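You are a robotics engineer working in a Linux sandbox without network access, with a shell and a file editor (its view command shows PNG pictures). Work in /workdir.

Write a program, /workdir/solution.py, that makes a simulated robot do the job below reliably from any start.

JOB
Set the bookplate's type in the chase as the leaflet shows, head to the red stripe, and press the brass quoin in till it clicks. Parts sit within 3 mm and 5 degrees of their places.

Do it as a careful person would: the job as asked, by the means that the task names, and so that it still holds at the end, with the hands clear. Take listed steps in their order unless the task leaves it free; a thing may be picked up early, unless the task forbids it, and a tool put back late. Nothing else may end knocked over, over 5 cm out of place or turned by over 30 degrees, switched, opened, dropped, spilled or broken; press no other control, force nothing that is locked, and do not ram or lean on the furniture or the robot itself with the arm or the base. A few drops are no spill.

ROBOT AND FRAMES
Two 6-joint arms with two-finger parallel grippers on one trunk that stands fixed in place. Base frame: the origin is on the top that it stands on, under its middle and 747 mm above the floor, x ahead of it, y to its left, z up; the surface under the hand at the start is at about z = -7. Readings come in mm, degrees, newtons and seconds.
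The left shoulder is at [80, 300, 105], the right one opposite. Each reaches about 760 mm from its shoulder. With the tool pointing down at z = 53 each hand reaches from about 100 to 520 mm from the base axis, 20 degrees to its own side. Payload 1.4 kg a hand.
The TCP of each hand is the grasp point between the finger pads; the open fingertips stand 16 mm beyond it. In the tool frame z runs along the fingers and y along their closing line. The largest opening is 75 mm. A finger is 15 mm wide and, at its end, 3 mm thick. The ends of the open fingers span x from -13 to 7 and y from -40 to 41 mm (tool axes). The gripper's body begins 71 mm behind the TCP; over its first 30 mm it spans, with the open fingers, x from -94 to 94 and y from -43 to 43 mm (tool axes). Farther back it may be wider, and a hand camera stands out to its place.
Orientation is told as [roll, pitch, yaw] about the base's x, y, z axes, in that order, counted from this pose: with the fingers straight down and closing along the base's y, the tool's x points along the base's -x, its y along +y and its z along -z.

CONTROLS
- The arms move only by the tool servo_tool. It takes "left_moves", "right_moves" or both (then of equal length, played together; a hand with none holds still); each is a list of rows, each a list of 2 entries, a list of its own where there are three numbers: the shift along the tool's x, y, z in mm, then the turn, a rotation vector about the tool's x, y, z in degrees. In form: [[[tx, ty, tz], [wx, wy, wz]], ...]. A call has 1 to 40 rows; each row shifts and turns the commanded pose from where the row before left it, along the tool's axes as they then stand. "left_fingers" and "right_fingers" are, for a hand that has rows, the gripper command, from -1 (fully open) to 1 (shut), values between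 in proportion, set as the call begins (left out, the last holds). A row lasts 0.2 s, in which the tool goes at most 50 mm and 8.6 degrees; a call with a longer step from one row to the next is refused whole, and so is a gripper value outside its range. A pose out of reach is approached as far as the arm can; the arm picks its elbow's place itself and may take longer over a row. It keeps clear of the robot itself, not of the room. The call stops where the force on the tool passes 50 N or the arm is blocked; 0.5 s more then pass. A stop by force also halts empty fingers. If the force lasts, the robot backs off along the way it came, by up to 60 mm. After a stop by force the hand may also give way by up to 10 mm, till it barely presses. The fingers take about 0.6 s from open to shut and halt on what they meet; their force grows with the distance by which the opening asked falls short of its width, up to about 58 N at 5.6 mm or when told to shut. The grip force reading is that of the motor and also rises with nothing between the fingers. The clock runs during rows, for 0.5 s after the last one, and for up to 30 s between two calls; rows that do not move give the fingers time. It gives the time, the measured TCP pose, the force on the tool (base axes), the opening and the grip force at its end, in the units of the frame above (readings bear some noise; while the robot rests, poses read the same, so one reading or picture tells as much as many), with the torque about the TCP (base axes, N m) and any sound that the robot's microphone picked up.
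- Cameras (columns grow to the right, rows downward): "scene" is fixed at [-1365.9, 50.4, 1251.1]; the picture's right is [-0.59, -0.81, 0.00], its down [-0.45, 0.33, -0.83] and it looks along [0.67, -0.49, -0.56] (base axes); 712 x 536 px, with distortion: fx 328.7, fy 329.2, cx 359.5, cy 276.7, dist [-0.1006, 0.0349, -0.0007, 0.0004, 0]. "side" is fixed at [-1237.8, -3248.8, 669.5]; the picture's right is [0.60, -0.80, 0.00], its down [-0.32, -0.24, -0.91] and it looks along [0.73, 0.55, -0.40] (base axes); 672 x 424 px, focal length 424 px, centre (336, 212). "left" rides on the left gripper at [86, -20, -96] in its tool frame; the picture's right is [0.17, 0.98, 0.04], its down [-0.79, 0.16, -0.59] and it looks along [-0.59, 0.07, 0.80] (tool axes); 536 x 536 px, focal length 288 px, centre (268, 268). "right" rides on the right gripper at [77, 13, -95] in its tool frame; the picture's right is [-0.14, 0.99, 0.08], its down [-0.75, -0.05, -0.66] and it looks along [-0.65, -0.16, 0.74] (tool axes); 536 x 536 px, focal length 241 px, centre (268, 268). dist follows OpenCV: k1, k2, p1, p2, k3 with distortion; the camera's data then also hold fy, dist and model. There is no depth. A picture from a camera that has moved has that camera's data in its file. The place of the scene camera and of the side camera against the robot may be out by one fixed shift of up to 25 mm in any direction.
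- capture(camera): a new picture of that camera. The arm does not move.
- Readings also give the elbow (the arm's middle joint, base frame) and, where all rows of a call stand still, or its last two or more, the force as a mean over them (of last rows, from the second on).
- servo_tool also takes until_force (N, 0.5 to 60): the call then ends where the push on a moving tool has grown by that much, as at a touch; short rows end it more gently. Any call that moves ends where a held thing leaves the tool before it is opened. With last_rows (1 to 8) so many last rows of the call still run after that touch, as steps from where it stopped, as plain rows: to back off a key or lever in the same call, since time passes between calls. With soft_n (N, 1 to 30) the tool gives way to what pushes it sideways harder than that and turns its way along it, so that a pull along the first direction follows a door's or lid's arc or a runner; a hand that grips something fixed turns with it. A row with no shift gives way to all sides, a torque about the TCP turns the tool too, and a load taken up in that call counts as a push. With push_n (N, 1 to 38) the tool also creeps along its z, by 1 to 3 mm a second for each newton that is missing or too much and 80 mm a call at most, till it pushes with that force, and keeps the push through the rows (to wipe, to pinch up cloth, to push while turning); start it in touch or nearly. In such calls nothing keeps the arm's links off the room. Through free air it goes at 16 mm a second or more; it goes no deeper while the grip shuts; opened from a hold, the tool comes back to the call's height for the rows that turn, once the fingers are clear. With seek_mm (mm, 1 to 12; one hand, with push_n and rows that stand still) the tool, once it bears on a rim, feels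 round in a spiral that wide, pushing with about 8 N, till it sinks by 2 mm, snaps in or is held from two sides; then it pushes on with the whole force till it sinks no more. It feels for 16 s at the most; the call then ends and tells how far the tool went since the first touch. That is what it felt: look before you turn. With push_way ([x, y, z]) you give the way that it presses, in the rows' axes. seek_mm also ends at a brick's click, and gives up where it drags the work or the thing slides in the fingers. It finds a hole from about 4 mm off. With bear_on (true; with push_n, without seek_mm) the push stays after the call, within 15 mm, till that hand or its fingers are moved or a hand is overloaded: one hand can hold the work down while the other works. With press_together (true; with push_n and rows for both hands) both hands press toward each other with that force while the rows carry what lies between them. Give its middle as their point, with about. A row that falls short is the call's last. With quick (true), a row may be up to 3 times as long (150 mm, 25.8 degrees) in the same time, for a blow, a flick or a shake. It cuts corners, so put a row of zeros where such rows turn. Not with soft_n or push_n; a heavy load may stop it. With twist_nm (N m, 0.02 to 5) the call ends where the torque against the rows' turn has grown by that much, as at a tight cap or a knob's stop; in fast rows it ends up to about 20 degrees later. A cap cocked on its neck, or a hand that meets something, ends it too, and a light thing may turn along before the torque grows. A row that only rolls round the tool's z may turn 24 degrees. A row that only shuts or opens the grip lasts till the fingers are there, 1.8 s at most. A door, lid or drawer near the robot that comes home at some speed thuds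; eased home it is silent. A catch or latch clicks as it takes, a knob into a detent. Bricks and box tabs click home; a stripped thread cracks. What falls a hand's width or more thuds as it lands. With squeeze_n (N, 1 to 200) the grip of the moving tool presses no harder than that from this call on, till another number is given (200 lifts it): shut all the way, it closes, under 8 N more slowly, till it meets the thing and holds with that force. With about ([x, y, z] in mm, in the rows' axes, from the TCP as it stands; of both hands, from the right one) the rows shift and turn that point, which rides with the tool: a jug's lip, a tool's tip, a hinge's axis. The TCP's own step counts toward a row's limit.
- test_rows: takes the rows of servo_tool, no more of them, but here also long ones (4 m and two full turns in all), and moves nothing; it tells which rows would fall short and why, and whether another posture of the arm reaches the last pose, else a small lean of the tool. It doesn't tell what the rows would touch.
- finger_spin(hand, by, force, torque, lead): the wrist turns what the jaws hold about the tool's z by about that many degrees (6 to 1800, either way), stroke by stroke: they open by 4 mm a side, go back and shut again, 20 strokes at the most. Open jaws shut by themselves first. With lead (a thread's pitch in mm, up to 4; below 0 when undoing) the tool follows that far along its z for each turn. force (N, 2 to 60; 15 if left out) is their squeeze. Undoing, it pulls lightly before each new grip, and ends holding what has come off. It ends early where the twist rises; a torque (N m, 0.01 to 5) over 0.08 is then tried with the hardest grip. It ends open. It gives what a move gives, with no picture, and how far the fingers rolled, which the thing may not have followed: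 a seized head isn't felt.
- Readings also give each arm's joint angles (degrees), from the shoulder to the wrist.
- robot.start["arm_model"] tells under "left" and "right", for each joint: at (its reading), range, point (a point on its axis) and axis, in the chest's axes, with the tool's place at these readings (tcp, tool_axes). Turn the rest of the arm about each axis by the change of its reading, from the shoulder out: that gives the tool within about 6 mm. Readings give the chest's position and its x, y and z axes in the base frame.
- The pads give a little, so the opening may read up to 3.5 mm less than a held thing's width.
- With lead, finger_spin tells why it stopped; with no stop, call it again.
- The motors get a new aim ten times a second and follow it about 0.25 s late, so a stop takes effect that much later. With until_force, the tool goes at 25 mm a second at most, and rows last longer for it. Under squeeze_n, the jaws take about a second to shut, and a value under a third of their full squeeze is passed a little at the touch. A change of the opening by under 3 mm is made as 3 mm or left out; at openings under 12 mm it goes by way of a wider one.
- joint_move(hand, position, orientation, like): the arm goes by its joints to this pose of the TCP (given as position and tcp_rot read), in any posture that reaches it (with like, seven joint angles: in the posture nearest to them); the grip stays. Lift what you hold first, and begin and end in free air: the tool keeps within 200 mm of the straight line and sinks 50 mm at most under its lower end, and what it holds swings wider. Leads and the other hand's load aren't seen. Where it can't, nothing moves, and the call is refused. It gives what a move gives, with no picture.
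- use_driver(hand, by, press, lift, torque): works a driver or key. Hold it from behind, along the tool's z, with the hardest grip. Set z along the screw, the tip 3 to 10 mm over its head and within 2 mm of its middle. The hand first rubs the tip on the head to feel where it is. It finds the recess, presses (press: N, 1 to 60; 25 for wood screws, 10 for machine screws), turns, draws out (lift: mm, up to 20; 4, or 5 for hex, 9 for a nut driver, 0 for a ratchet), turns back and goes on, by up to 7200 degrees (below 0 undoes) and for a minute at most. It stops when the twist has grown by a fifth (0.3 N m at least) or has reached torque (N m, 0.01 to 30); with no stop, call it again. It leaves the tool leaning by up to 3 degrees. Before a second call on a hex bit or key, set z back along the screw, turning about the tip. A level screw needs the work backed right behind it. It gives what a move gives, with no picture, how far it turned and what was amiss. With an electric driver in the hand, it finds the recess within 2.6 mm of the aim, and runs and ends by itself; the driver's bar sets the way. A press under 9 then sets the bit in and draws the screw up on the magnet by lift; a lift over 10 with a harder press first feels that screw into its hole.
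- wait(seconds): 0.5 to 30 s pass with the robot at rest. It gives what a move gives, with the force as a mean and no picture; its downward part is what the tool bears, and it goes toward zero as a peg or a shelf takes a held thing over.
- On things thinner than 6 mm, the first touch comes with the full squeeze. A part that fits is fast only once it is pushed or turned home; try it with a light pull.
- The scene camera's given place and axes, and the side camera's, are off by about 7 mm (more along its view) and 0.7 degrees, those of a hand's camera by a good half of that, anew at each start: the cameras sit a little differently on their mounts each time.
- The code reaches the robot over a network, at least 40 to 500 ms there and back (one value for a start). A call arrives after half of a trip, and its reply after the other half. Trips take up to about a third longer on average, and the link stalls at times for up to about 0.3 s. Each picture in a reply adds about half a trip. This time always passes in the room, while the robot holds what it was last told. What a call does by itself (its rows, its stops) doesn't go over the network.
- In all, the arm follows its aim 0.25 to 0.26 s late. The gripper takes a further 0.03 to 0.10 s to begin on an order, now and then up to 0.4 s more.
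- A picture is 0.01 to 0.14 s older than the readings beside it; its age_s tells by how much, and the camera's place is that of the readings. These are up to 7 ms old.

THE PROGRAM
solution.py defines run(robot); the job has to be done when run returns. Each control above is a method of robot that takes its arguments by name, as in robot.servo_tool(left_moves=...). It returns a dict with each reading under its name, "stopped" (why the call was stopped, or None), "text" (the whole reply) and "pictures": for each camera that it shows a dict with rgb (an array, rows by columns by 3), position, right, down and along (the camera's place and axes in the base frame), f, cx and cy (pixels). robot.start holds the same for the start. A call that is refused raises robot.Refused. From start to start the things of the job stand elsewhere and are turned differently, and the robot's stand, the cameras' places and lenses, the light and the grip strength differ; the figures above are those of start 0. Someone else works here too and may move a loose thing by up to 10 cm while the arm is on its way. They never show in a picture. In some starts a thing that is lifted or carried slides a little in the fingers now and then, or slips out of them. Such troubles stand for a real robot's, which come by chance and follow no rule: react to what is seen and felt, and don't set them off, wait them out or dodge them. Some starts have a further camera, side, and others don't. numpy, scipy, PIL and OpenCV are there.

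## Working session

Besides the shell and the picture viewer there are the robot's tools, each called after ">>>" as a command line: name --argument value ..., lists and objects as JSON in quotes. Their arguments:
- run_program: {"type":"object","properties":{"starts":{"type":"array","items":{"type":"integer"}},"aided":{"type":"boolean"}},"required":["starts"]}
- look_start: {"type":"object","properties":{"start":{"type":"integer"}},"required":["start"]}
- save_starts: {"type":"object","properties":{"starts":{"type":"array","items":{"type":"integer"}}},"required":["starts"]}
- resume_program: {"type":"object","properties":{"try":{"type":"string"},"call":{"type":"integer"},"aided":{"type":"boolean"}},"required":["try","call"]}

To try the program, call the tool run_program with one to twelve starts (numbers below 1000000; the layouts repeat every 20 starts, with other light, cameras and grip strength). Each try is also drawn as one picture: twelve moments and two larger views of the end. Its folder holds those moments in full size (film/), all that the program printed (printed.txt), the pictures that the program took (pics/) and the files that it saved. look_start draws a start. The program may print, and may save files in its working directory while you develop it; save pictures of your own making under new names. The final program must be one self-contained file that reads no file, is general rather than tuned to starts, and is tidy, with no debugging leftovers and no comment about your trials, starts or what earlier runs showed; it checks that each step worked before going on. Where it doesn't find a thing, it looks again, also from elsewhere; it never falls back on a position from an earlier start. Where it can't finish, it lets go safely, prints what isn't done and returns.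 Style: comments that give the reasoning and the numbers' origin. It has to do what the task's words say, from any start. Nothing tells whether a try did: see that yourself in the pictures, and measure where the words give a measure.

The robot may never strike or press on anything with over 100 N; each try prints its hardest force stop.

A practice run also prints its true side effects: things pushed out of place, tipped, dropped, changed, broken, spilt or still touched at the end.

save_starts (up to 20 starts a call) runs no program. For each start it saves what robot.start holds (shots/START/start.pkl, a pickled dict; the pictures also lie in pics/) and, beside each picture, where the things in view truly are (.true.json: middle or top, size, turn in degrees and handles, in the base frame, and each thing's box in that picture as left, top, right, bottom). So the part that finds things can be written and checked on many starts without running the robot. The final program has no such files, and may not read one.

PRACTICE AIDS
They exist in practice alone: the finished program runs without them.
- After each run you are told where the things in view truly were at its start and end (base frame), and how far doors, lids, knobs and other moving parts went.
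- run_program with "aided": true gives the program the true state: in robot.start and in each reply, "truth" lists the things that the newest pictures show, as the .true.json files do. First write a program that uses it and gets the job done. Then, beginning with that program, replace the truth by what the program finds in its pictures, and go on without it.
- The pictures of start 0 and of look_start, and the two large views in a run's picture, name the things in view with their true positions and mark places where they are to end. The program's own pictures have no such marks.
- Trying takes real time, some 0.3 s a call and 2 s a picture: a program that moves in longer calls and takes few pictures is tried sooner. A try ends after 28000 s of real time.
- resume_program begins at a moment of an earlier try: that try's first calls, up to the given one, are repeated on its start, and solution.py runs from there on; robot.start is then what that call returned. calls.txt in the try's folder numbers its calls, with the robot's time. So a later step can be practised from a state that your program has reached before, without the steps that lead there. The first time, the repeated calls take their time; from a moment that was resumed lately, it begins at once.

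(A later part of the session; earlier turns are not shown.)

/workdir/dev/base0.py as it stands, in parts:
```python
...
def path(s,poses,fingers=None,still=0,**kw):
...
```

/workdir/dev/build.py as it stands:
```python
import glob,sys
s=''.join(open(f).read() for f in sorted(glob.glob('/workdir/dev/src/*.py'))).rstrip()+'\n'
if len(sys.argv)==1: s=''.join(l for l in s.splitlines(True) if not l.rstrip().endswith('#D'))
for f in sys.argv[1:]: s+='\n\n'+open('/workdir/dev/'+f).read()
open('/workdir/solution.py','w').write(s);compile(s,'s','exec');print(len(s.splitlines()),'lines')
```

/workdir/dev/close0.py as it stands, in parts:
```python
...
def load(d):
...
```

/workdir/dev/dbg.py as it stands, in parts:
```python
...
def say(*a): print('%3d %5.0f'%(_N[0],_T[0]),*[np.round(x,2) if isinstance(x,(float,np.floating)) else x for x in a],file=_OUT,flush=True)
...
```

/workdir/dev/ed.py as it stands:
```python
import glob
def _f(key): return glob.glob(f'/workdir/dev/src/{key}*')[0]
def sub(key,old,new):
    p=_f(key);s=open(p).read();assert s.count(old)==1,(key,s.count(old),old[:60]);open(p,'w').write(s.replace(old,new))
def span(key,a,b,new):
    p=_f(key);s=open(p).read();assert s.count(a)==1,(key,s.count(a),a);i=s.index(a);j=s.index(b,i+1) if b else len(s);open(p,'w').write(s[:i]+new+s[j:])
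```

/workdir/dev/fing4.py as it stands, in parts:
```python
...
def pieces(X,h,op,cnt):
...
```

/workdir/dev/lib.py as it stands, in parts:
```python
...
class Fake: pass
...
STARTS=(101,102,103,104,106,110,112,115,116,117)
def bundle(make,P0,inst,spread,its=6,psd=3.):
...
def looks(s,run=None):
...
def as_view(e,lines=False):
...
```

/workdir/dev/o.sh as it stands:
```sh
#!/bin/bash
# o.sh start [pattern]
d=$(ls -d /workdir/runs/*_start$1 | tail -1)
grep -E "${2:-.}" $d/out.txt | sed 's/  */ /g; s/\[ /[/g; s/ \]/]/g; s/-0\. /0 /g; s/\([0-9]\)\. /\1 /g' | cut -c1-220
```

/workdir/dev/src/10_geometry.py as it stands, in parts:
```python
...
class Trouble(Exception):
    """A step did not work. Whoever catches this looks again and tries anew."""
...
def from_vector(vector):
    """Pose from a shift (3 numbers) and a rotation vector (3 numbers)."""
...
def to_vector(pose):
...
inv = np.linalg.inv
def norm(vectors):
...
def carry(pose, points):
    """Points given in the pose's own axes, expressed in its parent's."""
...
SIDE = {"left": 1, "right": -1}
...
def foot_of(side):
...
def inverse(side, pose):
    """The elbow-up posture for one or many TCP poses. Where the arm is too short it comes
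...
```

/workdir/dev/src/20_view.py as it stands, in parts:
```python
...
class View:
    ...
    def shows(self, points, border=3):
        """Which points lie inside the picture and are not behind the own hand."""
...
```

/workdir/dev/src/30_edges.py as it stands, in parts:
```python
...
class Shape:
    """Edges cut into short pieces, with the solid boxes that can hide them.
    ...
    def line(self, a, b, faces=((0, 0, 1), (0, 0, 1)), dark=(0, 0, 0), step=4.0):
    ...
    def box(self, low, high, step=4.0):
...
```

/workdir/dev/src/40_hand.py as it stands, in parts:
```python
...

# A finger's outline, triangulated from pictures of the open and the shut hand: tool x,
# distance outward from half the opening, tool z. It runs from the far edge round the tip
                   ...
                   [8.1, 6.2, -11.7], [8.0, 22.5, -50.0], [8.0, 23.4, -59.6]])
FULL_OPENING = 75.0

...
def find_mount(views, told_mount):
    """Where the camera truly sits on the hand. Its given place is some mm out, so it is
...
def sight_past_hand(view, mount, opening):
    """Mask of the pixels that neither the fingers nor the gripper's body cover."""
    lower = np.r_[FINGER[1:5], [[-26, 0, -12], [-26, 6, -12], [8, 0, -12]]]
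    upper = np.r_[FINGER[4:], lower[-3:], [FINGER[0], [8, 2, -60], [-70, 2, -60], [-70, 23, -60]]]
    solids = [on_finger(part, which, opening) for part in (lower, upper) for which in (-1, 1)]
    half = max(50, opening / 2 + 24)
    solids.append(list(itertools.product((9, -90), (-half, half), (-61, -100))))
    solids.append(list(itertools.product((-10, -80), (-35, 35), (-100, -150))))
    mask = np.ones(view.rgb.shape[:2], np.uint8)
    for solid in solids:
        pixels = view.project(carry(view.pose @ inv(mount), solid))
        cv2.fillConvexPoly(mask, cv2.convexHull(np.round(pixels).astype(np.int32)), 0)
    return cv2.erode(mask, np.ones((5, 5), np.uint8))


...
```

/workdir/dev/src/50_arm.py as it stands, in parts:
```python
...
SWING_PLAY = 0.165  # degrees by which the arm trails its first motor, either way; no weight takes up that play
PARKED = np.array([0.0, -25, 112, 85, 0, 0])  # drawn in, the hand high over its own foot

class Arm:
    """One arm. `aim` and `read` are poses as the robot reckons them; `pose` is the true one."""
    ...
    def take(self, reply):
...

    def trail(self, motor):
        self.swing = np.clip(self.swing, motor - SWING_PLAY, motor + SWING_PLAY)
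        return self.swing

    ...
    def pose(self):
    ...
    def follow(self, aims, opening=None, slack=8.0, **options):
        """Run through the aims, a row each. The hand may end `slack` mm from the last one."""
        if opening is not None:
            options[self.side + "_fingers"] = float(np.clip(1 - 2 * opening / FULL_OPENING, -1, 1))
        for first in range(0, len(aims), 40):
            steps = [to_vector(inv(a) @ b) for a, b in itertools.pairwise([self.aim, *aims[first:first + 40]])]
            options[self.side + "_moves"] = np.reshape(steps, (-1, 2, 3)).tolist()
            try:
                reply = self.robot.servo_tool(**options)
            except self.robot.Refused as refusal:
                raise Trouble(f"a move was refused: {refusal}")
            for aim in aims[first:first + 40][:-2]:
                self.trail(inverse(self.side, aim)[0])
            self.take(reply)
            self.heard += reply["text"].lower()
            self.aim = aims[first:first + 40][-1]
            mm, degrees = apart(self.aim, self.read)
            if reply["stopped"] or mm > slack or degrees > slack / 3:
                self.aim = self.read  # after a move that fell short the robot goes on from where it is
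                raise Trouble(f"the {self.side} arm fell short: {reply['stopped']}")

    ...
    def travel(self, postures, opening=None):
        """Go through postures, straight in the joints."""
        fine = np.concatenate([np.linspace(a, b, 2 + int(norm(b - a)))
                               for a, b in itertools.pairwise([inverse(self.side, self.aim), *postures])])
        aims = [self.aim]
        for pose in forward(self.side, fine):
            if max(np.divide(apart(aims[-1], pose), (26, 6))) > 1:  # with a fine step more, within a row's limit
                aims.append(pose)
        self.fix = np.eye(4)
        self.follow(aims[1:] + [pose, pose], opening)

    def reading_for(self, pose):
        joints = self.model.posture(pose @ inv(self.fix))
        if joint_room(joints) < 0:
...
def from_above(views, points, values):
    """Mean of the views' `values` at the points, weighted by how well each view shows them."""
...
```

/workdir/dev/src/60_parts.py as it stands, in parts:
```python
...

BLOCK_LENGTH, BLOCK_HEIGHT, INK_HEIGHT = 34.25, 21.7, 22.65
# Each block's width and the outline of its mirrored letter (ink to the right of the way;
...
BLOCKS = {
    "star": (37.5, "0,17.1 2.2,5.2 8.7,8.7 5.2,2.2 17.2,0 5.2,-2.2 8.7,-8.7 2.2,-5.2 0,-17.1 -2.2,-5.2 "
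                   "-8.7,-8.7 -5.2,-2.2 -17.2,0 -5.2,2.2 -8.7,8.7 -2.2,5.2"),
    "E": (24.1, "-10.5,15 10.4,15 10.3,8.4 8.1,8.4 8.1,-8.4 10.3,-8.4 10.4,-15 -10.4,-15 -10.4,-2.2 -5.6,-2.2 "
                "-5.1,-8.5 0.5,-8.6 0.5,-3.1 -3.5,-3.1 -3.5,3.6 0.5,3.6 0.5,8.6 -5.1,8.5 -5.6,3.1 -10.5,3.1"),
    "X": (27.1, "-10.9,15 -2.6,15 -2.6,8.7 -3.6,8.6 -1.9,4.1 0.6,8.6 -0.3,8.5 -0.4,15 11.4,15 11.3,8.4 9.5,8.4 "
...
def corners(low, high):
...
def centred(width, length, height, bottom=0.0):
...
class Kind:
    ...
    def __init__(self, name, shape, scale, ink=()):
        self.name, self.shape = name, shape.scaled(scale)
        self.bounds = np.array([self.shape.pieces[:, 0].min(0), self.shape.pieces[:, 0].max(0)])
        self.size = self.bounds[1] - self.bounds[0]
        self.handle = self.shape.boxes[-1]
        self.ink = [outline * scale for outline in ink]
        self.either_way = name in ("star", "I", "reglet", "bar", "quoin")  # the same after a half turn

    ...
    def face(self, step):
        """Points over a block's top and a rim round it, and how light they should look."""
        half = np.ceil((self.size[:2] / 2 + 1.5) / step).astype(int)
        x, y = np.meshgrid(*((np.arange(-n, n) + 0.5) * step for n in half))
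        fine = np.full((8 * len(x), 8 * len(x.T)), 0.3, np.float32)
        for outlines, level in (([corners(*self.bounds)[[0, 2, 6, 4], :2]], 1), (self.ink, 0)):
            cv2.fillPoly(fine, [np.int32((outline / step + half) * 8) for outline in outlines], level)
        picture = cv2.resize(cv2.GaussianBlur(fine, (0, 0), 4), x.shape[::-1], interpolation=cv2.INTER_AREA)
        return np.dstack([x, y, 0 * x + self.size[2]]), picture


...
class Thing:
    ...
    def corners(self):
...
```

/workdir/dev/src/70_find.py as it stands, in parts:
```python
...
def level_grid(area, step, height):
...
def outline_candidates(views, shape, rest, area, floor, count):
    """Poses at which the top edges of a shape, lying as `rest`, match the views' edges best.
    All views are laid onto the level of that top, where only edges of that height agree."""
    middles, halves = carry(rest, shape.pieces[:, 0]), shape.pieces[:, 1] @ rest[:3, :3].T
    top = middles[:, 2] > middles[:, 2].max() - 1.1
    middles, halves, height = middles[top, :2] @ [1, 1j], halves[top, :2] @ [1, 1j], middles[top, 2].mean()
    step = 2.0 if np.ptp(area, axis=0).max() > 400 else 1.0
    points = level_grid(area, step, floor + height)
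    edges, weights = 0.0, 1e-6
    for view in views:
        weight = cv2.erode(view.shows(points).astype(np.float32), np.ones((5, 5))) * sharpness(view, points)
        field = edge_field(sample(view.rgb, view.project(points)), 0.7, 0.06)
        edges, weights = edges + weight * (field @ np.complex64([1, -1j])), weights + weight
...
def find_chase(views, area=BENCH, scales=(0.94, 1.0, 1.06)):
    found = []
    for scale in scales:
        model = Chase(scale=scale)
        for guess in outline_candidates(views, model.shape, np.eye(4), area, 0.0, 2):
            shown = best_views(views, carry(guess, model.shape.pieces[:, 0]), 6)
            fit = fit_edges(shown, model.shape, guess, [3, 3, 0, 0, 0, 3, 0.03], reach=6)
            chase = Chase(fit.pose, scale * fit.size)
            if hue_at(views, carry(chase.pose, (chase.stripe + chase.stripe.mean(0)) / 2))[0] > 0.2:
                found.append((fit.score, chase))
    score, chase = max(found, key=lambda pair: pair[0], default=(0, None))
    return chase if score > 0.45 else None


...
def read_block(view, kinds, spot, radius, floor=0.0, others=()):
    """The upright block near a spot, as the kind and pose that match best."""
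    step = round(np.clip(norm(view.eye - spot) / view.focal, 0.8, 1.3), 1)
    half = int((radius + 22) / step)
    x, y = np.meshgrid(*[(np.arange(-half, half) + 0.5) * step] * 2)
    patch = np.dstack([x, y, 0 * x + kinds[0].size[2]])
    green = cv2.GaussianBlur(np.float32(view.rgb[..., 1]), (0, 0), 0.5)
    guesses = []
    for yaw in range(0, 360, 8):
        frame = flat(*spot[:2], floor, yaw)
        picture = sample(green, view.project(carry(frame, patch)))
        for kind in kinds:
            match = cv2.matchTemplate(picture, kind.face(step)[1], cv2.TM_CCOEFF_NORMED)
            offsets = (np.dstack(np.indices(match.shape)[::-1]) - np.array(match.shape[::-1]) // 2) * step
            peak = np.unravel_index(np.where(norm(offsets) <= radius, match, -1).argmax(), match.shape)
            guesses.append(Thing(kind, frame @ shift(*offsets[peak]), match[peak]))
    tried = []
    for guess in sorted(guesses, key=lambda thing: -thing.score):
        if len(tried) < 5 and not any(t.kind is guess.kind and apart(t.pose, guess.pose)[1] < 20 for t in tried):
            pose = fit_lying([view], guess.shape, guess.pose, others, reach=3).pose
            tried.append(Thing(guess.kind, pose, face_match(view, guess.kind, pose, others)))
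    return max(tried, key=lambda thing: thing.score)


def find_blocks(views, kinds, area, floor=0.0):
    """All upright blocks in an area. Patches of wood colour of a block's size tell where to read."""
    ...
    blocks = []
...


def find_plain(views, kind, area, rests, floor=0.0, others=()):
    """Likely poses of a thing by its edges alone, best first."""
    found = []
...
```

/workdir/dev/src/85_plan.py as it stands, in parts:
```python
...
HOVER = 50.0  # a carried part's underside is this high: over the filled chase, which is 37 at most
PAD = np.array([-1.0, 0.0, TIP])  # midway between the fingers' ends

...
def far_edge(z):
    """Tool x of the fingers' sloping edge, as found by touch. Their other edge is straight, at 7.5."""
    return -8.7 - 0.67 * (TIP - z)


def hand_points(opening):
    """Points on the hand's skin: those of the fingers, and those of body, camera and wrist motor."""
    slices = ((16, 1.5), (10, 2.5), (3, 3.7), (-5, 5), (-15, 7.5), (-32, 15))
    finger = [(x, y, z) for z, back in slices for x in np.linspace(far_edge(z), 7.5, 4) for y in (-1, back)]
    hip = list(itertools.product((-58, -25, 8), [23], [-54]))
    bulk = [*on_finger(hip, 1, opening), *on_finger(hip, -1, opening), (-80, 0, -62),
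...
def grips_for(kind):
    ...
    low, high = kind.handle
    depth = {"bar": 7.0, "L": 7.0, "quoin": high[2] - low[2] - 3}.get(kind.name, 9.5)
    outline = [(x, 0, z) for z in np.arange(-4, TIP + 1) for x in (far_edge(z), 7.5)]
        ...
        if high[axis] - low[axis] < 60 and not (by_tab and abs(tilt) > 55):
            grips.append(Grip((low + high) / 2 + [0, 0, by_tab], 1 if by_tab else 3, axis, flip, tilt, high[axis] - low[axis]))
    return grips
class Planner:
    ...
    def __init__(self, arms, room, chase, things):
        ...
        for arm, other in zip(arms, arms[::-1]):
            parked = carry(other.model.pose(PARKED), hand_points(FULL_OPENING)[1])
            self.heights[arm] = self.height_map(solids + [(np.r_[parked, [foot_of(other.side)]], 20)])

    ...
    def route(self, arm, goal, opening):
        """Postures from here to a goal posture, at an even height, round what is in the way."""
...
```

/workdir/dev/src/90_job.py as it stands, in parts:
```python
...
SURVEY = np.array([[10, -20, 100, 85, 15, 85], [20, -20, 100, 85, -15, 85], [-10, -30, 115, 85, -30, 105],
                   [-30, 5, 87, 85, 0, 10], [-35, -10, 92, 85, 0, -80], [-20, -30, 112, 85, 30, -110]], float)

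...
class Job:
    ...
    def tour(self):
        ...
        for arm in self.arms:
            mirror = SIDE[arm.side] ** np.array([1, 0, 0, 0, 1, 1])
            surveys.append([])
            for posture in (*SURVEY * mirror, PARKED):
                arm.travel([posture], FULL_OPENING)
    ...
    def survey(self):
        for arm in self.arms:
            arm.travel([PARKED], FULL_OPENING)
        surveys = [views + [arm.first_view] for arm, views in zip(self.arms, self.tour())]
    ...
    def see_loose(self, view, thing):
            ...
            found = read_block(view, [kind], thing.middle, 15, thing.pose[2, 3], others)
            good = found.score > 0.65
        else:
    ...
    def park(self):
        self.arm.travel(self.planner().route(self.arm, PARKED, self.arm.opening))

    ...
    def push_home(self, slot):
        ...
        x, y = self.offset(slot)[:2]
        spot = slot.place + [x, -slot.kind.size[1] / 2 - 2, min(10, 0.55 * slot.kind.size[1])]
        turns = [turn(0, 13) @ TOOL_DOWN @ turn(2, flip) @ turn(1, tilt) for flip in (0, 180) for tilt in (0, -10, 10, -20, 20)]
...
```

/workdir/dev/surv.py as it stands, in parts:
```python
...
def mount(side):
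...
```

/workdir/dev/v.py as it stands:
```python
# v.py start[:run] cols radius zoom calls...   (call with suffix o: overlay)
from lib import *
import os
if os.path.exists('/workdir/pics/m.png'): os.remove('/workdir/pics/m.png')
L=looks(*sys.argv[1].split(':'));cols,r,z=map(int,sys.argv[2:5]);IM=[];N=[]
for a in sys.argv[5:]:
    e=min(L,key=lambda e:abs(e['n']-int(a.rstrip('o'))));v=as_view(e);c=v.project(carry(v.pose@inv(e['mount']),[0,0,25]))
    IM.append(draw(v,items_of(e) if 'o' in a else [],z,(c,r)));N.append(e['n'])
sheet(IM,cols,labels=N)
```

```bash
cd /workdir/dev; tail -3 ../runs/015_start112/calls.txt | cut -c1-600; cat > /tmp/a.py <<'E'
import sys;sys.path.insert(0,'/workdir/dev')
from lib import *
D=[]
for s in STARTS:
    L=pickle.load(open(f'/workdir/runs/010_start{s}/log.pkl','rb'));R=Fake();R.start=dict(L[0]['r']);R.start['pictures']={e['h']:e['pic'] for e in (L[0],L[2])}
    for h in SIDE:
        a=Arm(R,h);V=[]
        for e in L:
            if e['h']==h and e['r'][h+'_opening']>70: a.take(e['r']);V.append(a.as_view(e['pic']))
        m=find_mount(V,a.mount);D.append(np.r_[a.mount[:3,3],m[:3,3]-a.mount[:3,3]])
D=np.array(D);print(D.mean(0),D.std(0))
E
python3 /tmp/a.py
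```

```text
86 162.3 s capture
87 164.3 s servo_tool
88 166.2 s servo_tool
[ 81.98  -0.96 -94.42  -0.58   0.74   2.84] [ 2.81 16.13  1.78  4.25  2.57  4.02]
```

View /workdir/runs/015_start112/film.png

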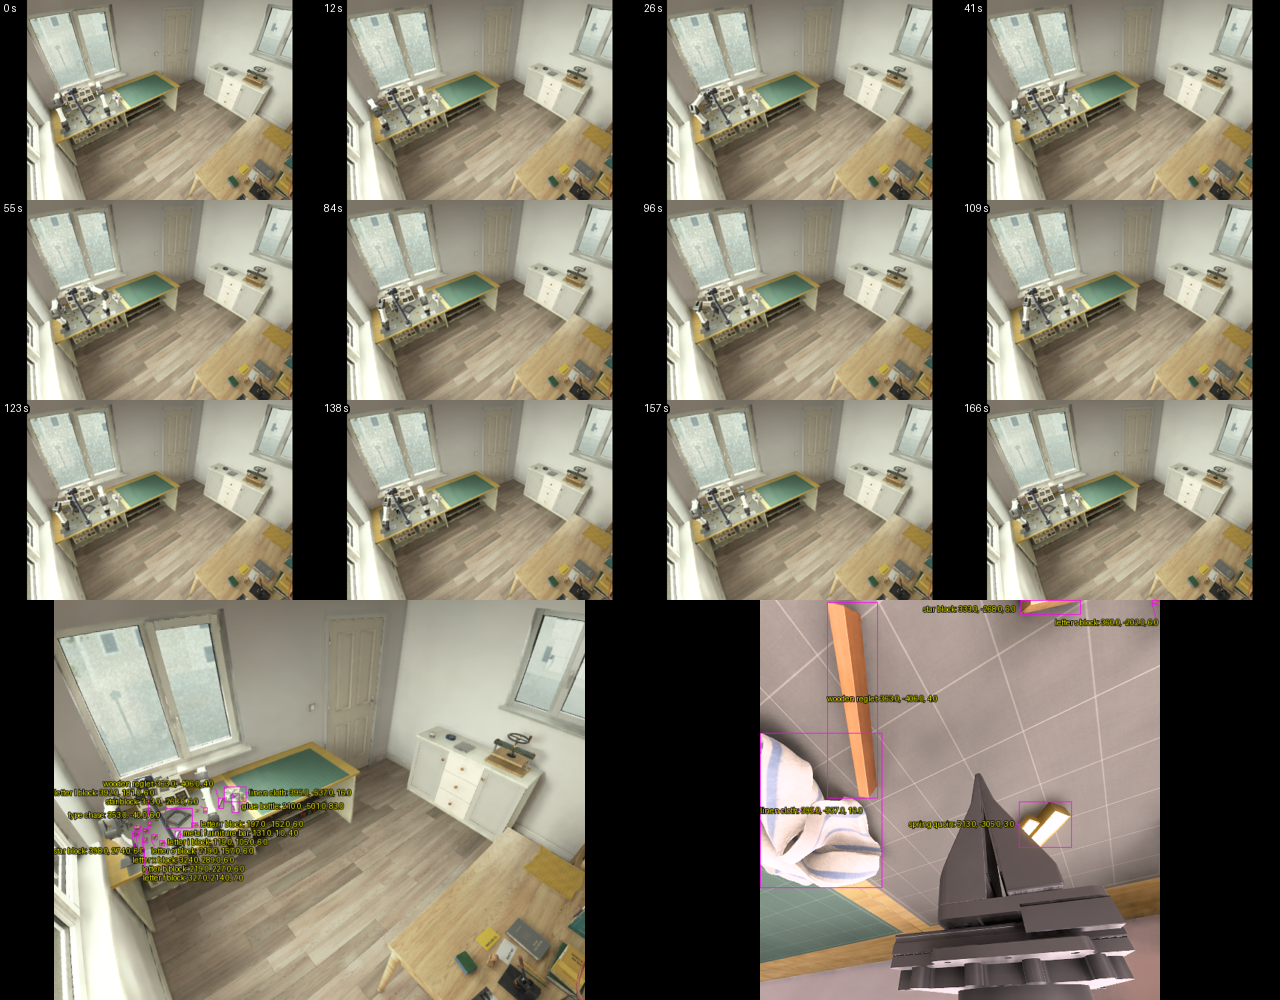

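```bash
cd /workdir/dev; cat > /tmp/e.py <<'E'
import sys;sys.path.insert(0,'/workdir/dev')
from ed import *
span('40',"# A finger's outline, tri","FULL_OPENING = 75",'''# A finger's outline, traced in pictures of the hand and scaled by touching the mat: tool x,
# distance outward from half the opening, tool z. It runs from the far edge round the tip
# and up the back.
TIP = 16.0
FINGER = np.array([[-42.9, 1.5, -29.2], [-6.4, -0.1, 13.4], [5.5, 0.2, TIP], [6.4, 2.8, TIP],
                   [6.9, 7.7, -12.6], [6.8, 24.5, -52.2], [6.8, 25.5, -62.2]])
''')
sub('40','[[-26, 0, -12], [-26, 6, -12], [8, 0, -12]]','[[-28, 0, -12], [-28, 7, -12], [7, 0, -12]]')
sub('40','[8, 2, -60], [-70, 2, -60], [-70, 23, -60]]','[7, 2, -62], [-74, 2, -62], [-74, 25, -62]]')
sub('40','half = max(50, opening / 2 + 24)','half = max(52, opening / 2 + 26)')
sub('40','(9, -90), (-half, half), (-61, -100)','(8, -94), (-half, half), (-63, -103)')
sub('85','PAD = np.array([-1.0, 0.0, TIP])','PAD = np.array([0.0, 0.0, TIP])')
sub('85','return -8.7 - 0.67 * (TIP - z)','return -6.5 - 0.63 * (TIP - z)')
sub('85','((16, 1.5), (10, 2.5), (3, 3.7), (-5, 5), (-15, 7.5), (-32, 15))','((16, 2.8), (10, 3.8), (3, 5), (-5, 6.4), (-15, 8.7), (-32, 16))')
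sub('85','for y in (-1, back)]','for y in (0, back)]')
sub('85','[23], [-54]','[25], [-54]')
sub('85','{"bar": 7.0, "L": 7.0, "quoin": high[2] - low[2] - 3}.get(kind.name, 9.5)','{"reglet": 9.0, "bar": 7.5, "L": 8.0, "quoin": high[2] - low[2] - 2}.get(kind.name, 11.0)')
sub('85','1 if by_tab else 3,','1 if by_tab else 4,')
sub('85','other.model.pose(PARKED)','other.model.pose(other.mirrored(PARKED))')
sub('85','[foot_of(other.side)]], 20)','[foot_of(other.side)]], 50)')
sub('50','PARKED = np.array([0.0, -25, 112, 85, 0, 0])  # drawn in, the hand high over its own foot','PARKED = np.array([20.0, -25, 112, 85, 0, 0])  # the left arm drawn in and aside, its hand high over its own foot')
sub('50','    def trail(self, motor):','''    def mirrored(self, postures):
        """Postures given for the left arm, as this arm takes them."""
        return postures * SIDE[self.side] ** np.array([1, 0, 0, 0, 1, 1])

    def trail(self, motor):''')
sub('50','''                self.aim = self.read  # after''','''                say('short', mm, degrees, inverse(self.side, self.aim), self.joints, [l for l in reply['text'].splitlines() if not l.startswith(('left', 'right', 'chest', 'time'))])  #D
                self.aim = self.read  # after''')
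sub('90','[-20, -30, 112, 85, 30, -110]], float)','[-20, -30, 112, 85, 30, -110],\n                   [0, -25, 112, 85, 0, 0], PARKED])')
sub('90','''            mirror = SIDE[arm.side] ** np.array([1, 0, 0, 0, 1, 1])
''','')
sub('90','for posture in (*SURVEY * mirror, PARKED):','for posture in arm.mirrored(SURVEY):')
sub('90','arm.travel([PARKED], FULL_OPENING)','arm.travel([arm.mirrored(PARKED)], FULL_OPENING)')
sub('90','route(self.arm, PARKED, self.arm.opening)','route(self.arm, self.arm.mirrored(PARKED), self.arm.opening)')
sub('90','good = found.score > 0.65','good = found.score > 0.48')
sub('90','slot.place + [x, -slot.kind.size[1] / 2 - 2, min(10, 0.55 * slot.kind.size[1])]','slot.place + [x, -slot.kind.size[1] / 2 - 2.8, min(9, 0.5 * slot.kind.size[1])]')
E
python3 /tmp/e.py && python3 build.py dbg.py
```

```text
1786 lines
```

>>> run_program --starts '[112,103]'

```text
start 112: the program ran to its end; ended at 362 s after 211 calls; force stops 0; side effects: none; picture: runs/016_start112/film.png
truly, at the start (base frame, mm): type chase middle [353.0, -40.0, 6.0], turned 38.0 degrees; star block middle [333.0, -268.0, 6.0], turned 169.0 degrees; letter e block middle [219.0, 157.0, 6.0], turned 55.0 degrees; letter x block middle [324.0, 289.0, 6.0], turned -163.0 degrees; star block middle [398.0, 274.0, 6.0], turned -107.0 degrees; letter l block middle [392.0, 181.0, 6.0], turned 79.0 degrees; letter i block middle [457.0, 324.0, 6.0], turned 40.0 degrees; letter b block middle [219.0, 227.0, 6.0], turned 71.0 degrees; letter r block middle [197.0, -152.0, 6.0], turned 159.0 degrees; letter i block middle [119.0, 105.0, 6.0], turned 24.0 degrees; letter s block middle [360.0, -202.0, 6.0], turned -126.0 degrees; wooden reglet middle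 [363.0, -406.0, 4.0], turned 150.0 degrees; metal furniture bar middle [131.0, 1.0, 4.0], turned -29.0 degrees; spring quoin middle [513.0, -305.0, 3.0], turned -42.0 degrees; letter f block middle [327.0, 214.0, 7.0], turned -50.0 degrees; letter p block middle [425.0, 119.0, 6.0], turned -131.0 degrees
truly, at the end (base frame, mm): type chase middle [353.0, -40.0, 6.0], turned 38.0 degrees; star block middle [298.0, -37.0, 16.0], turned -142.0 degrees; letter l block middle [392.0, 181.0, 6.0], turned 79.0 degrees; letter i block middle [547.0, 367.0, 6.0], turned 29.0 degrees; letter b block middle [219.0, 227.0, 6.0], turned 71.0 degrees; letter r block middle [197.0, -152.0, 6.0], turned 159.0 degrees; letter i block middle [119.0, 105.0, 6.0], turned 24.0 degrees; metal furniture bar middle [131.0, 1.0, 4.0], turned -29.0 degrees; spring quoin middle [513.0, -305.0, 3.0], turned -42.0 degrees; letter f block middle [327.0, 214.0, 7.0], turned -50.0 degrees; glue bottle middle [210.0, -501.0, 83.0], turned 168.0 degrees; letter p block middle [425.0, 119.0, 6.0], turned -131.0 degrees; bookplate leaflet middle [594.0, 36.0, 125.0], turned -79.0 degrees; linen cloth middle [395.0, -537.0, 16.0], its own corners [[365.0, -531.0, -4.0], [305.0, -619.0, 11.0], [511.0, -568.0, -4.0], [416.0, -470.0, -4.0]], 25% lying open
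Not done: the I is not where it was

start 103: the program ran to its end; ended at 437 s after 231 calls; force stops 0; side effects: type s is still touched; type i2 is still touched; picture: runs/016_start103/film.png
truly, at the start (base frame, mm): type chase middle [197.0, 12.0, 3.0], turned -92.0 degrees; star block middle [328.0, 270.0, 3.0], turned -92.0 degrees; letter e block middle [365.0, 200.0, 3.0], turned 38.0 degrees; letter x block middle [277.0, -394.0, 3.0], turned -109.0 degrees; star block middle [443.0, 15.0, 3.0], turned 93.0 degrees; letter l block middle [481.0, 117.0, 3.0], turned 159.0 degrees; letter i block middle [439.0, -114.0, 3.0], turned -57.0 degrees; letter b block middle [227.0, 154.0, 3.0], turned -175.0 degrees; letter r block middle [316.0, -219.0, 3.0], turned 66.0 degrees; letter i block middle [228.0, -276.0, 3.0], turned 98.0 degrees; wooden reglet middle [380.0, -416.0, 1.0], turned -144.0 degrees; metal furniture bar middle [389.0, -94.0, 1.0], turned 71.0 degrees; spring quoin middle [233.0, -167.0, -1.0], turned -175.0 degrees; letter f block middle [313.0, 168.0, 3.0], turned -121.0 degrees; letter p block middle [419.0, 72.0, 6.0], turned -83.0 degrees; bookplate leaflet middle [604.0, -141.0, 127.0], turned -101.0 degrees
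truly, at the end (base frame, mm): type chase middle [197.0, 12.0, 3.0], turned -92.0 degrees; star block middle [240.0, 58.0, 15.0], turned 88.0 degrees; letter e block middle [238.0, -3.0, 15.0], turned -92.0 degrees; letter x block middle [239.0, 24.0, 15.0], turned -92.0 degrees; star block middle [237.0, -35.0, 15.0], turned 88.0 degrees; letter i block middle [439.0, -114.0, 3.0], turned -57.0 degrees; letter b block middle [227.0, 154.0, 3.0], turned -175.0 degrees; letter r block middle [316.0, -219.0, 3.0], turned 66.0 degrees; letter i block middle [185.0, 50.0, 15.0], turned -92.0 degrees; letter s block middle [185.0, 69.0, 15.0], turned -92.0 degrees; wooden reglet middle [216.0, 12.0, 13.0], turned -92.0 degrees; metal furniture bar middle [389.0, -94.0, 1.0], turned 71.0 degrees; spring quoin middle [233.0, -167.0, -1.0], turned -175.0 degrees; letter f block middle [313.0, 168.0, 3.0], turned -121.0 degrees; letter p block middle [419.0, 72.0, 6.0], turned -83.0 degrees
Not done: the I did not go down
```

```bash
cd /workdir/dev; ./o.sh 112 'found|plan|forme|Trouble|short'; ./o.sh 103 'found|plan|forme|Trouble|short'
```

```text
 34 67 found 0.93 L:0.97 star:0.96 star:0.96 S:0.95 X:0.95 B:0.95 P:0.94 E:0.94 R:0.93 I:0.92 I:0.91 reglet:0.80 bar:0.69 quoin:0.66
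 34 67 plan star left 0.43 take 0.31 goal
 56 114 forme star -0.8 -7.0 -0 (0.8)
 56 114 plan X left 0.18 take 0.05 goal
 79 152 forme star -0.7 -7.0 0 (0.9) X -0.1 -7.5 -1 (0.8)
 79 152 plan E left 0.21 take 0.09 goal
101 184 forme star -0.8 -7.0 0 (0.8) X -0.7 -7.6 -0 (0.7) E -0.7 -6.8 -0 (0.7)
101 184 plan star right 0.48 take 0.13 goal
127 227 forme star -1.3 -7.3 0 (0.7) X -0.8 -7.7 -0 (0.7) E -0.9 -6.6 -0 (0.7) star -0.6 -7.5 0 (0.8)
127 227 plan reglet right 2.44 take 1.79 goal
158 274 forme star -0.7 -2.9 0 (0.7) X 0.2 -0.1 0 (0.6) E 0.6 -0.4 -0 (0.6) star 0.4 -2.3 -0 (0.7) reglet 0.6 -7.7 0 (0.9)
169 290 forme star -0.5 -0.2 0 (0.8) X 0.3 -0.2 -0 (0.6) E 0.4 -0.2 0 (0.6) star 0.5 -0.2 0 (0.8) reglet 0.6 -0.2 -0 (0.8)
169 290 plan S right 1.37 take 0.08 [280 -190.]
187 321 plan S right 0.22 take 0.08 goal
208 352 forme star -0.6 0.0 0 (0.8) X 0.3 -0.0 0 (0.6) E 0.3 -0.0 0 (0.7) star 0.5 -0.2 0 (1.0) reglet 0.5 -0.1 -0 (0.7) S -0.6 -9.9 0 (0.8)
208 352 plan I left 1.31 take 0.83 goal
 raise Trouble(f"the {kind.name} is not where it was")
<run_path>.Trouble: the I is not where it was
 34 72 found 1.05 star:0.94 R:0.93 star:0.93 S:0.92 I:0.90 E:0.89 B:0.88 L:0.88 I:0.87 X:0.87 F:0.79 reglet:0.91 bar:0.81 quoin:0.77
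 34 72 plan star left 0.2 take 0.1 goal
 57 127 forme star -0.6 -7.7 0 (0.8)
 57 127 plan X right 1.34 take 0.17 [300 -140.]
 77 164 plan X right 0.13 take 0.03 goal
 99 199 forme star -1.0 -8.3 0 (0.8) X 0.0 -7.9 0 (0.8)
 99 199 plan E left 0.11 take 0.04 goal
122 242 forme star -1.1 -8.4 0 (0.7) X -0.7 -7.9 0 (0.7) E -0.5 -7.7 0 (0.6)
122 242 plan star left 1.34 take 1.03 goal
143 277 forme star -1.3 -8.6 -0 (0.6) X -0.8 -8.3 0 (0.6) E -0.6 -8.0 0 (0.6) star -0.2 -7.2 -0 (0.8)
143 277 plan reglet right 1.67 take 1.29 goal
177 336 forme star -1.3 -8.6 -0 (0.3) X -0.5 -0.0 0 (0.6) E -0.4 -0.1 0 (0.6) star -0.3 -0.1 -0 (0.8) reglet -0.4 -7.4 -0 (1.0)
188 354 forme star -0.7 -0.0 -0 (0.8) X -0.4 -0.0 -0 (0.6) E -0.5 -0.0 -0 (0.5) star -0.3 0.0 0 (0.7) reglet -0.2 -0.1 0 (0.8)
188 354 plan S left 0.32 take 0.28 goal
211 397 forme star -0.4 0.1 0 (0.8) X -0.4 0.1 1 (0.6) E -0.5 -0.0 -0 (0.0) star -3.2 -10.0 -0 (0.6) reglet -0.1 -0.1 -0 (0.8) S -0.6 -9.0 0 (0.7)
211 397 plan I right 0.31 take 0.22 goal
 raise Trouble(f"the {kind.name} did not go down")
<run_path>.Trouble: the I did not go down
```

```bash
cd /workdir/dev; ./o.sh 103 | awk '$1>=186' | cut -c1-170 | head -30; echo; ./o.sh 112 | awk '$1>=127 && $1<=160'| cut -c1-150
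```

```text
188 354 forme star -0.7 -0.0 -0 (0.8) X -0.4 -0.0 -0 (0.6) E -0.5 -0.0 -0 (0.5) star -0.3 0.0 0 (0.7) reglet -0.2 -0.1 0 (0.8)
188 354 plan S left 0.32 take 0.28 goal
191 366 see S True [0.4 0.1 0 0 0 -0.1] 0.77
196 374 took S [-0.2 0.1 -1.2 -0.4 0.3 -0.] 0.0 -0.9
199 380 at [1 -8.7 37.2 -1 1.3 -0.7] lag [0.3 1.5 1.7]
201 382 at [2.4 -10.3 26.1 0.6 -0.1 -0.] lag [-0.4 1.9 1.9]
203 384 at [3 -9.9 26.6 0.6 -0.2 -0.1] lag [0.1 2.2 2.6]
207 391 slip [1.5 -0.1 0.6 0.2 -4.1 -0.] 0.6 0.72 35.1
207 391 at [-0.7 -8.8 0.6 0.5 -0.5 0.1] lag [-2.3 1.3 -3.2]
211 397 forme star -0.4 0.1 0 (0.8) X -0.4 0.1 1 (0.6) E -0.5 -0.0 -0 (0.0) star -3.2 -10.0 -0 (0.6) reglet -0.1 -0.1 -0 (0.8) S -0.6 -9.0 0 (0.7)
211 397 plan I right 0.31 take 0.22 goal
214 407 see I True [-0.1 0.3 0 0 0 179.7] 0.73
222 417 took I [0.2 0 0.2 -0.4 -0.2 -0.1] -0.0 -0.9
222 417 slip [1.4 0 2.8 -0.2 2.5 -0.2] 0.52 0.6 35.1
225 427 at [1.9 -10.9 40.6 0.5 0.1 -0.2] lag [1.9 1.9 -1.4]
227 429 at [3.9 -8.8 29.6 0.5 0 -0.2] lag [0.1 2.3 -0.6]
231 436 slip [2.5 0 4.7 -0.1 3.9 -0.] 0.51 0.7 35.1
231 436 at [2.2 -9.9 5.4 0.1 2.7 -0.2] lag [-1.4 2.5 -2.7]
231 436 Traceback (most recent call last):
 File "solution.py", line 1756, in run
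 Job(robot).work()
 ~~~~~~~~~~~~~~~^^
 File "solution.py", line 1746, in work
 self.set_in(slot)
 ~~~~~~~~~~~^^^^^^
 File "solution.py", line 1709, in set_in
 raise Trouble(f"the {kind.name} did not go down")
<run_path>.Trouble: the I did not go down

127 227 forme star -1.3 -7.3 0 (0.7) X -0.8 -7.7 -0 (0.7) E -0.9 -6.6 -0 (0.7) star -0.6 -7.5 0 (0.8)
127 227 plan reglet right 2.44 take 1.79 goal
129 232 see reglet True [0.1 0.2 0 0 0 -179.9] 0.8
136 241 took reglet [-0.6 0.8 -0.6 -0.2 -0.3 -0.2] 0.0 -0.85
139 247 slip [-2.1 0 2 -0.5 1.1 -0.3] 0.61 0.82 7.1
139 247 at [-1.3 -14.5 40.8 -0.3 1.7 -0.5] lag [1.7 -2 -0.9]
141 250 at [0.9 -13.5 26.7 -0.2 0.2 -0.2] lag [-0.9 -0.2 -1.]
144 255 at [0.4 -2.2 15 -1.3 0.3 -0.1] lag [-0.2 3.6 -0.4]
147 259 at [3.1 -5.3 18.5 0.4 -3.7 0.] lag [-0.4 -0.5 0.2]
151 264 at [-2.6 -7.4 6.9 0 -0.1 0.1] lag [-0.6 1.1 -0.5]
154 268 at [-1.3 -7.3 1.7 0.1 -0.1 0.1] lag [0.6 0.8 -3.9]
158 274 forme star -0.7 -2.9 0 (0.7) X 0.2 -0.1 0 (0.6) E 0.6 -0.4 -0 (0.6) star 0.4 -2.3 -0 (0.7) reglet 0.6 -7.7 0 (0.9)
158 274 push reglet right 1 0.38
```

```bash
cd /workdir/dev; python3 v.py 103 3 60 3 222 222o 227o 231 231o 207o && echo ok
```

```text
ok
```

View /workdir/pics/m.png

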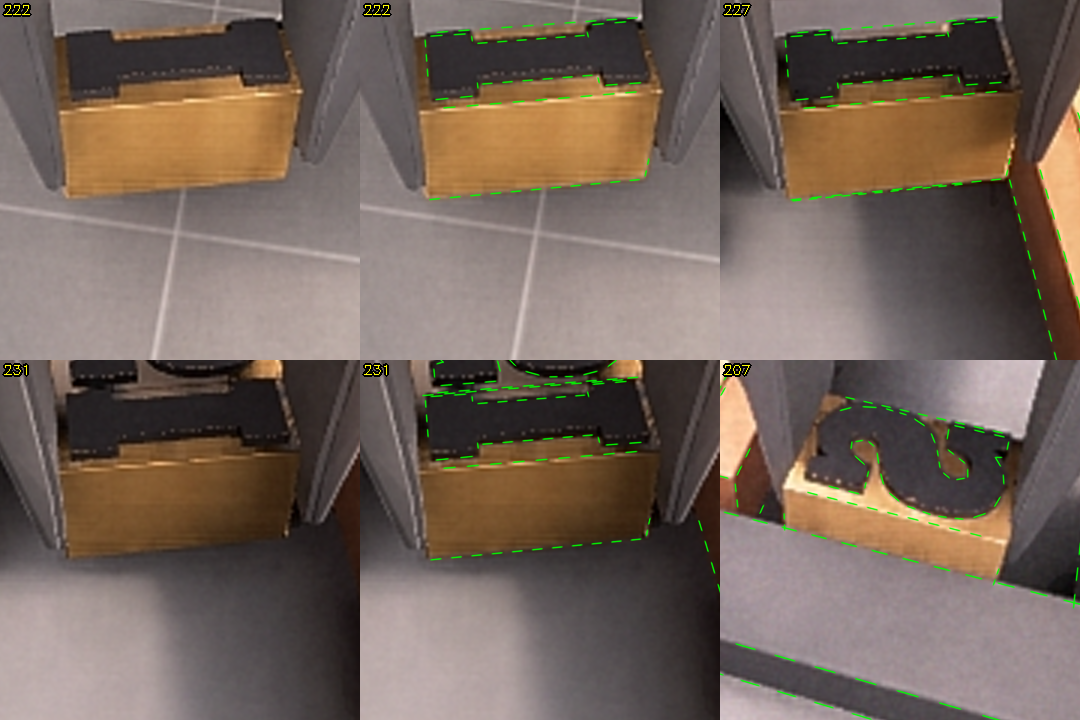

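```bash
cd /workdir/dev; cat > /tmp/a.py <<'E'
import sys;sys.path.insert(0,'/workdir/dev')
from lib import *
INST={}
for s in (112,103):
    L=looks(s);V=[as_view(e) for e in L]
    for name,pose in L[0]['items'][1:]:
        if name not in BLOCKS: continue
        vs=[v for v,e in zip(V,L) if v.on_grid and not e['held'] and any(n==name and norm(p[:3,3]-pose[:3,3])<2 for n,p in e['items']) and norm(v.eye-pose[:3,3])<230 and v.shows(carry(pose,corners(*centred(30,34,22)))).mean()>.7 and e['opening']>40]
        vs=sorted(vs,key=lambda v:norm(v.eye-pose[:3,3]))[:5]
        if vs: INST.setdefault(name,[]).append(dict(views=vs,pose=pose,scale=L[0]['scale']))
for name,inst in INST.items():
    def make(p):
        width,text=BLOCKS[name]
        shape=Shape();a=Shape().box(*centred(width,BLOCK_LENGTH,BLOCK_HEIGHT),step=3);k=np.array([1+p['w']/width,1+p['l']/BLOCK_LENGTH,1+p['h']/BLOCK_HEIGHT])
        shape.pieces=a.pieces;shape.pieces[:,:2]*=k;shape.boxes=a.boxes*k
        ink=[np.array([q.split(",") for q in o.split()],float) for o in text.split("|")]
        for o in ink:
            for a,b in zip(o,np.roll(o,-1,axis=0)):
                inward=np.array([b[1]-a[1],a[0]-b[0],0])/norm(b-a)
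                for h,f in ((BLOCK_HEIGHT+p['h'],-inward),(INK_HEIGHT+p['ih'],inward+[0,0,.2])):
                    shape.line(np.r_[a,h]-inward*p['fat'],np.r_[b,h]-inward*p['fat'],(f,f),inward,step=3.001)
        return shape
    print(name,[len(i['views']) for i in inst],end=' ');bundle(make,dict(w=0,l=0,h=0,ih=0,fat=0),inst,[2,2,0,0,0,2,0],its=4,psd=1.)
E
python3 /tmp/a.py
```

```text
L [1] {'w': 0.09, 'l': 0.58, 'h': -0.7, 'ih': 0.19, 'fat': -0.15} [0.83]
star [2, 2, 2, 2] {'w': 0.2, 'l': 0.05, 'h': -0.56, 'ih': 0.46, 'fat': -0.29} [0.84 0.89 0.89 0.85]
S [2, 5] {'w': -0.32, 'l': -0.31, 'h': -0.11, 'ih': 0.96, 'fat': -0.09} [0.8  0.83]
X [4, 2] {'w': -0.14, 'l': -0.32, 'h': -0.08, 'ih': 0.93, 'fat': -0.05} [0.73 0.8 ]
B [2, 1] {'w': 0.11, 'l': 0.0, 'h': -0.2, 'ih': 0.85, 'fat': -0.01} [0.86 0.87]
E [2, 4] {'w': -0.17, 'l': -0.13, 'h': -0.24, 'ih': 0.92, 'fat': -0.01} [0.8  0.83]
I [1, 2, 1] {'w': -0.17, 'l': 0.02, 'h': -0.4, 'ih': 0.73, 'fat': -0.04} [0.1  0.85 0.87]
R [4] {'w': -0.19, 'l': -0.53, 'h': 0.16, 'ih': 1.06, 'fat': -0.01} [0.88]
F [3] {'w': -1.73, 'l': -0.69, 'h': -0.24, 'ih': 0.51, 'fat': -0.28} [0.59]
```

```bash
cd /workdir/dev; cp -r src /tmp/src_bak1; cat > /tmp/e.py <<'E'
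import sys;sys.path.insert(0,'/workdir/dev')
from ed import *
sub('60','= 34.25, 21.7, 22.65','= 34.2, 21.55, 23.5')
sub('60','return np.dstack([x, y, 0 * x + self.size[2]]), picture','return np.dstack([x, y, 0 * x + self.size[2] - 1]), picture  # halfway up the letter')
sub('60','''        self.handle = self.shape.boxes[-1]''','''        self.handle = self.shape.boxes[-1]''')
sub('70','patch = np.dstack([x, y, 0 * x + kinds[0].size[2]])','patch = np.dstack([x, y, 0 * x + kinds[0].size[2] - 1])')
sub('70','top = middles[:, 2] > middles[:, 2].max() - 1.1','top = (middles[:, 2] > middles[:, 2].max() - 2.3) & (abs(halves[:, 2]) < 0.5)')
sub('70','''    return chase if score > 0.45 else None''','''    if score < 0.45:
        raise Trouble("the chase was not found")
    return chase''')
span('70','def find_blocks(','def find_plain(','''def wood_spots(views, area):
    """The middles of the patches of wood colour that are about a block's size, the clearest first."""
    points = level_grid(area, 3.0, 15.0)
    wood = np.float32(from_above(views, points, warmth))
    wood = cv2.GaussianBlur(wood - cv2.morphologyEx(wood, cv2.MORPH_OPEN, np.ones((19, 19))), (0, 0), 3.5)
    peaks = (wood == ndimage.maximum_filter(wood, 7)) & (wood > 0.08)
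    return points[peaks][np.argsort(-wood[peaks])]


''')
sub('50','''        self.follow(aims[1:] + [pose, pose], opening)
''','''        self.follow(aims[1:] + [pose, pose], opening)
        # The robot never tells its own aim. In free air the hand scatters round it, so this closes in on it.
        self.aim = self.aim @ from_vector(0.3 * to_vector(inv(self.aim) @ self.read))
''')
E
python3 /tmp/e.py
cat > /tmp/a.py <<'E'
import sys;sys.path.insert(0,'/workdir/dev')
from lib import *
S=pickle.load(open('surv.pkl','rb'));print(type(S),list(S)[:3] if isinstance(S,dict) else len(S));x=S[101];print(type(x),[type(y) for y in x][:3])
E
python3 /tmp/a.py; ls -la *.pkl; head -20 t9.py
```

```text
<class 'dict'> [101, 102, 103]
<class 'tuple'> [<class 'list'>, <class 'list'>, <class 'list'>]
-rw-r--r-- 1 agent agent      1963 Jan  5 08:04 chases.pkl
-rw-r--r-- 1 agent agent  55424766 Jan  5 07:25 close4.pkl
-rw-r--r-- 1 agent agent  40740238 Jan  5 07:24 close9.pkl
-rw-r--r-- 1 agent agent  12800625 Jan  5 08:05 glyphs.pkl
-rw-r--r-- 1 agent agent      1813 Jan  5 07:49 mounts.pkl
-rw-r--r-- 1 agent agent 225232616 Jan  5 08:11 surv.pkl
-rw-r--r-- 1 agent agent  25733340 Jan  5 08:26 worlds.pkl
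from lib import *
D=pickle.load(open('surv.pkl','rb'));IM=[];L=[]
for s,(arms,S,T) in D.items():
    if len(sys.argv)>1 and str(s) not in sys.argv: continue
    V=[v for W in S for v in W if v.on_grid];R=Room(arms[0].grid);t=time.time()
    for v in V: R.carve(v)
    c=[x for x in T if 'chase' in x['name']][0]
    t1=time.time();R.settle(Chase(flat(*c['centre'][:2],0,c['yaw'])));print(s,round(t1-t,2),round(time.time()-t1,2))
    box=(-150,800,-660,760);res=2.8;im,f=mosaic(V,0,res,box)
    X,Y=np.meshgrid(np.arange(box[1],box[0],-res),np.arange(box[3],box[2],-res),indexing='ij')
    c=R.doubt[cells_of(np.dstack([X,Y,0*X+90]),R.doubt,10)];a=c[...,None]*.6
    im=np.uint8(im*(1-a)+a*np.array([255,0,255]));im[(c>.08)!=ndimage.binary_erosion(c>.08)]=255,255,0;draw_truth(im,f,T);IM.append(im);L.append(s)
sheet(IM,3,labels=L)
```

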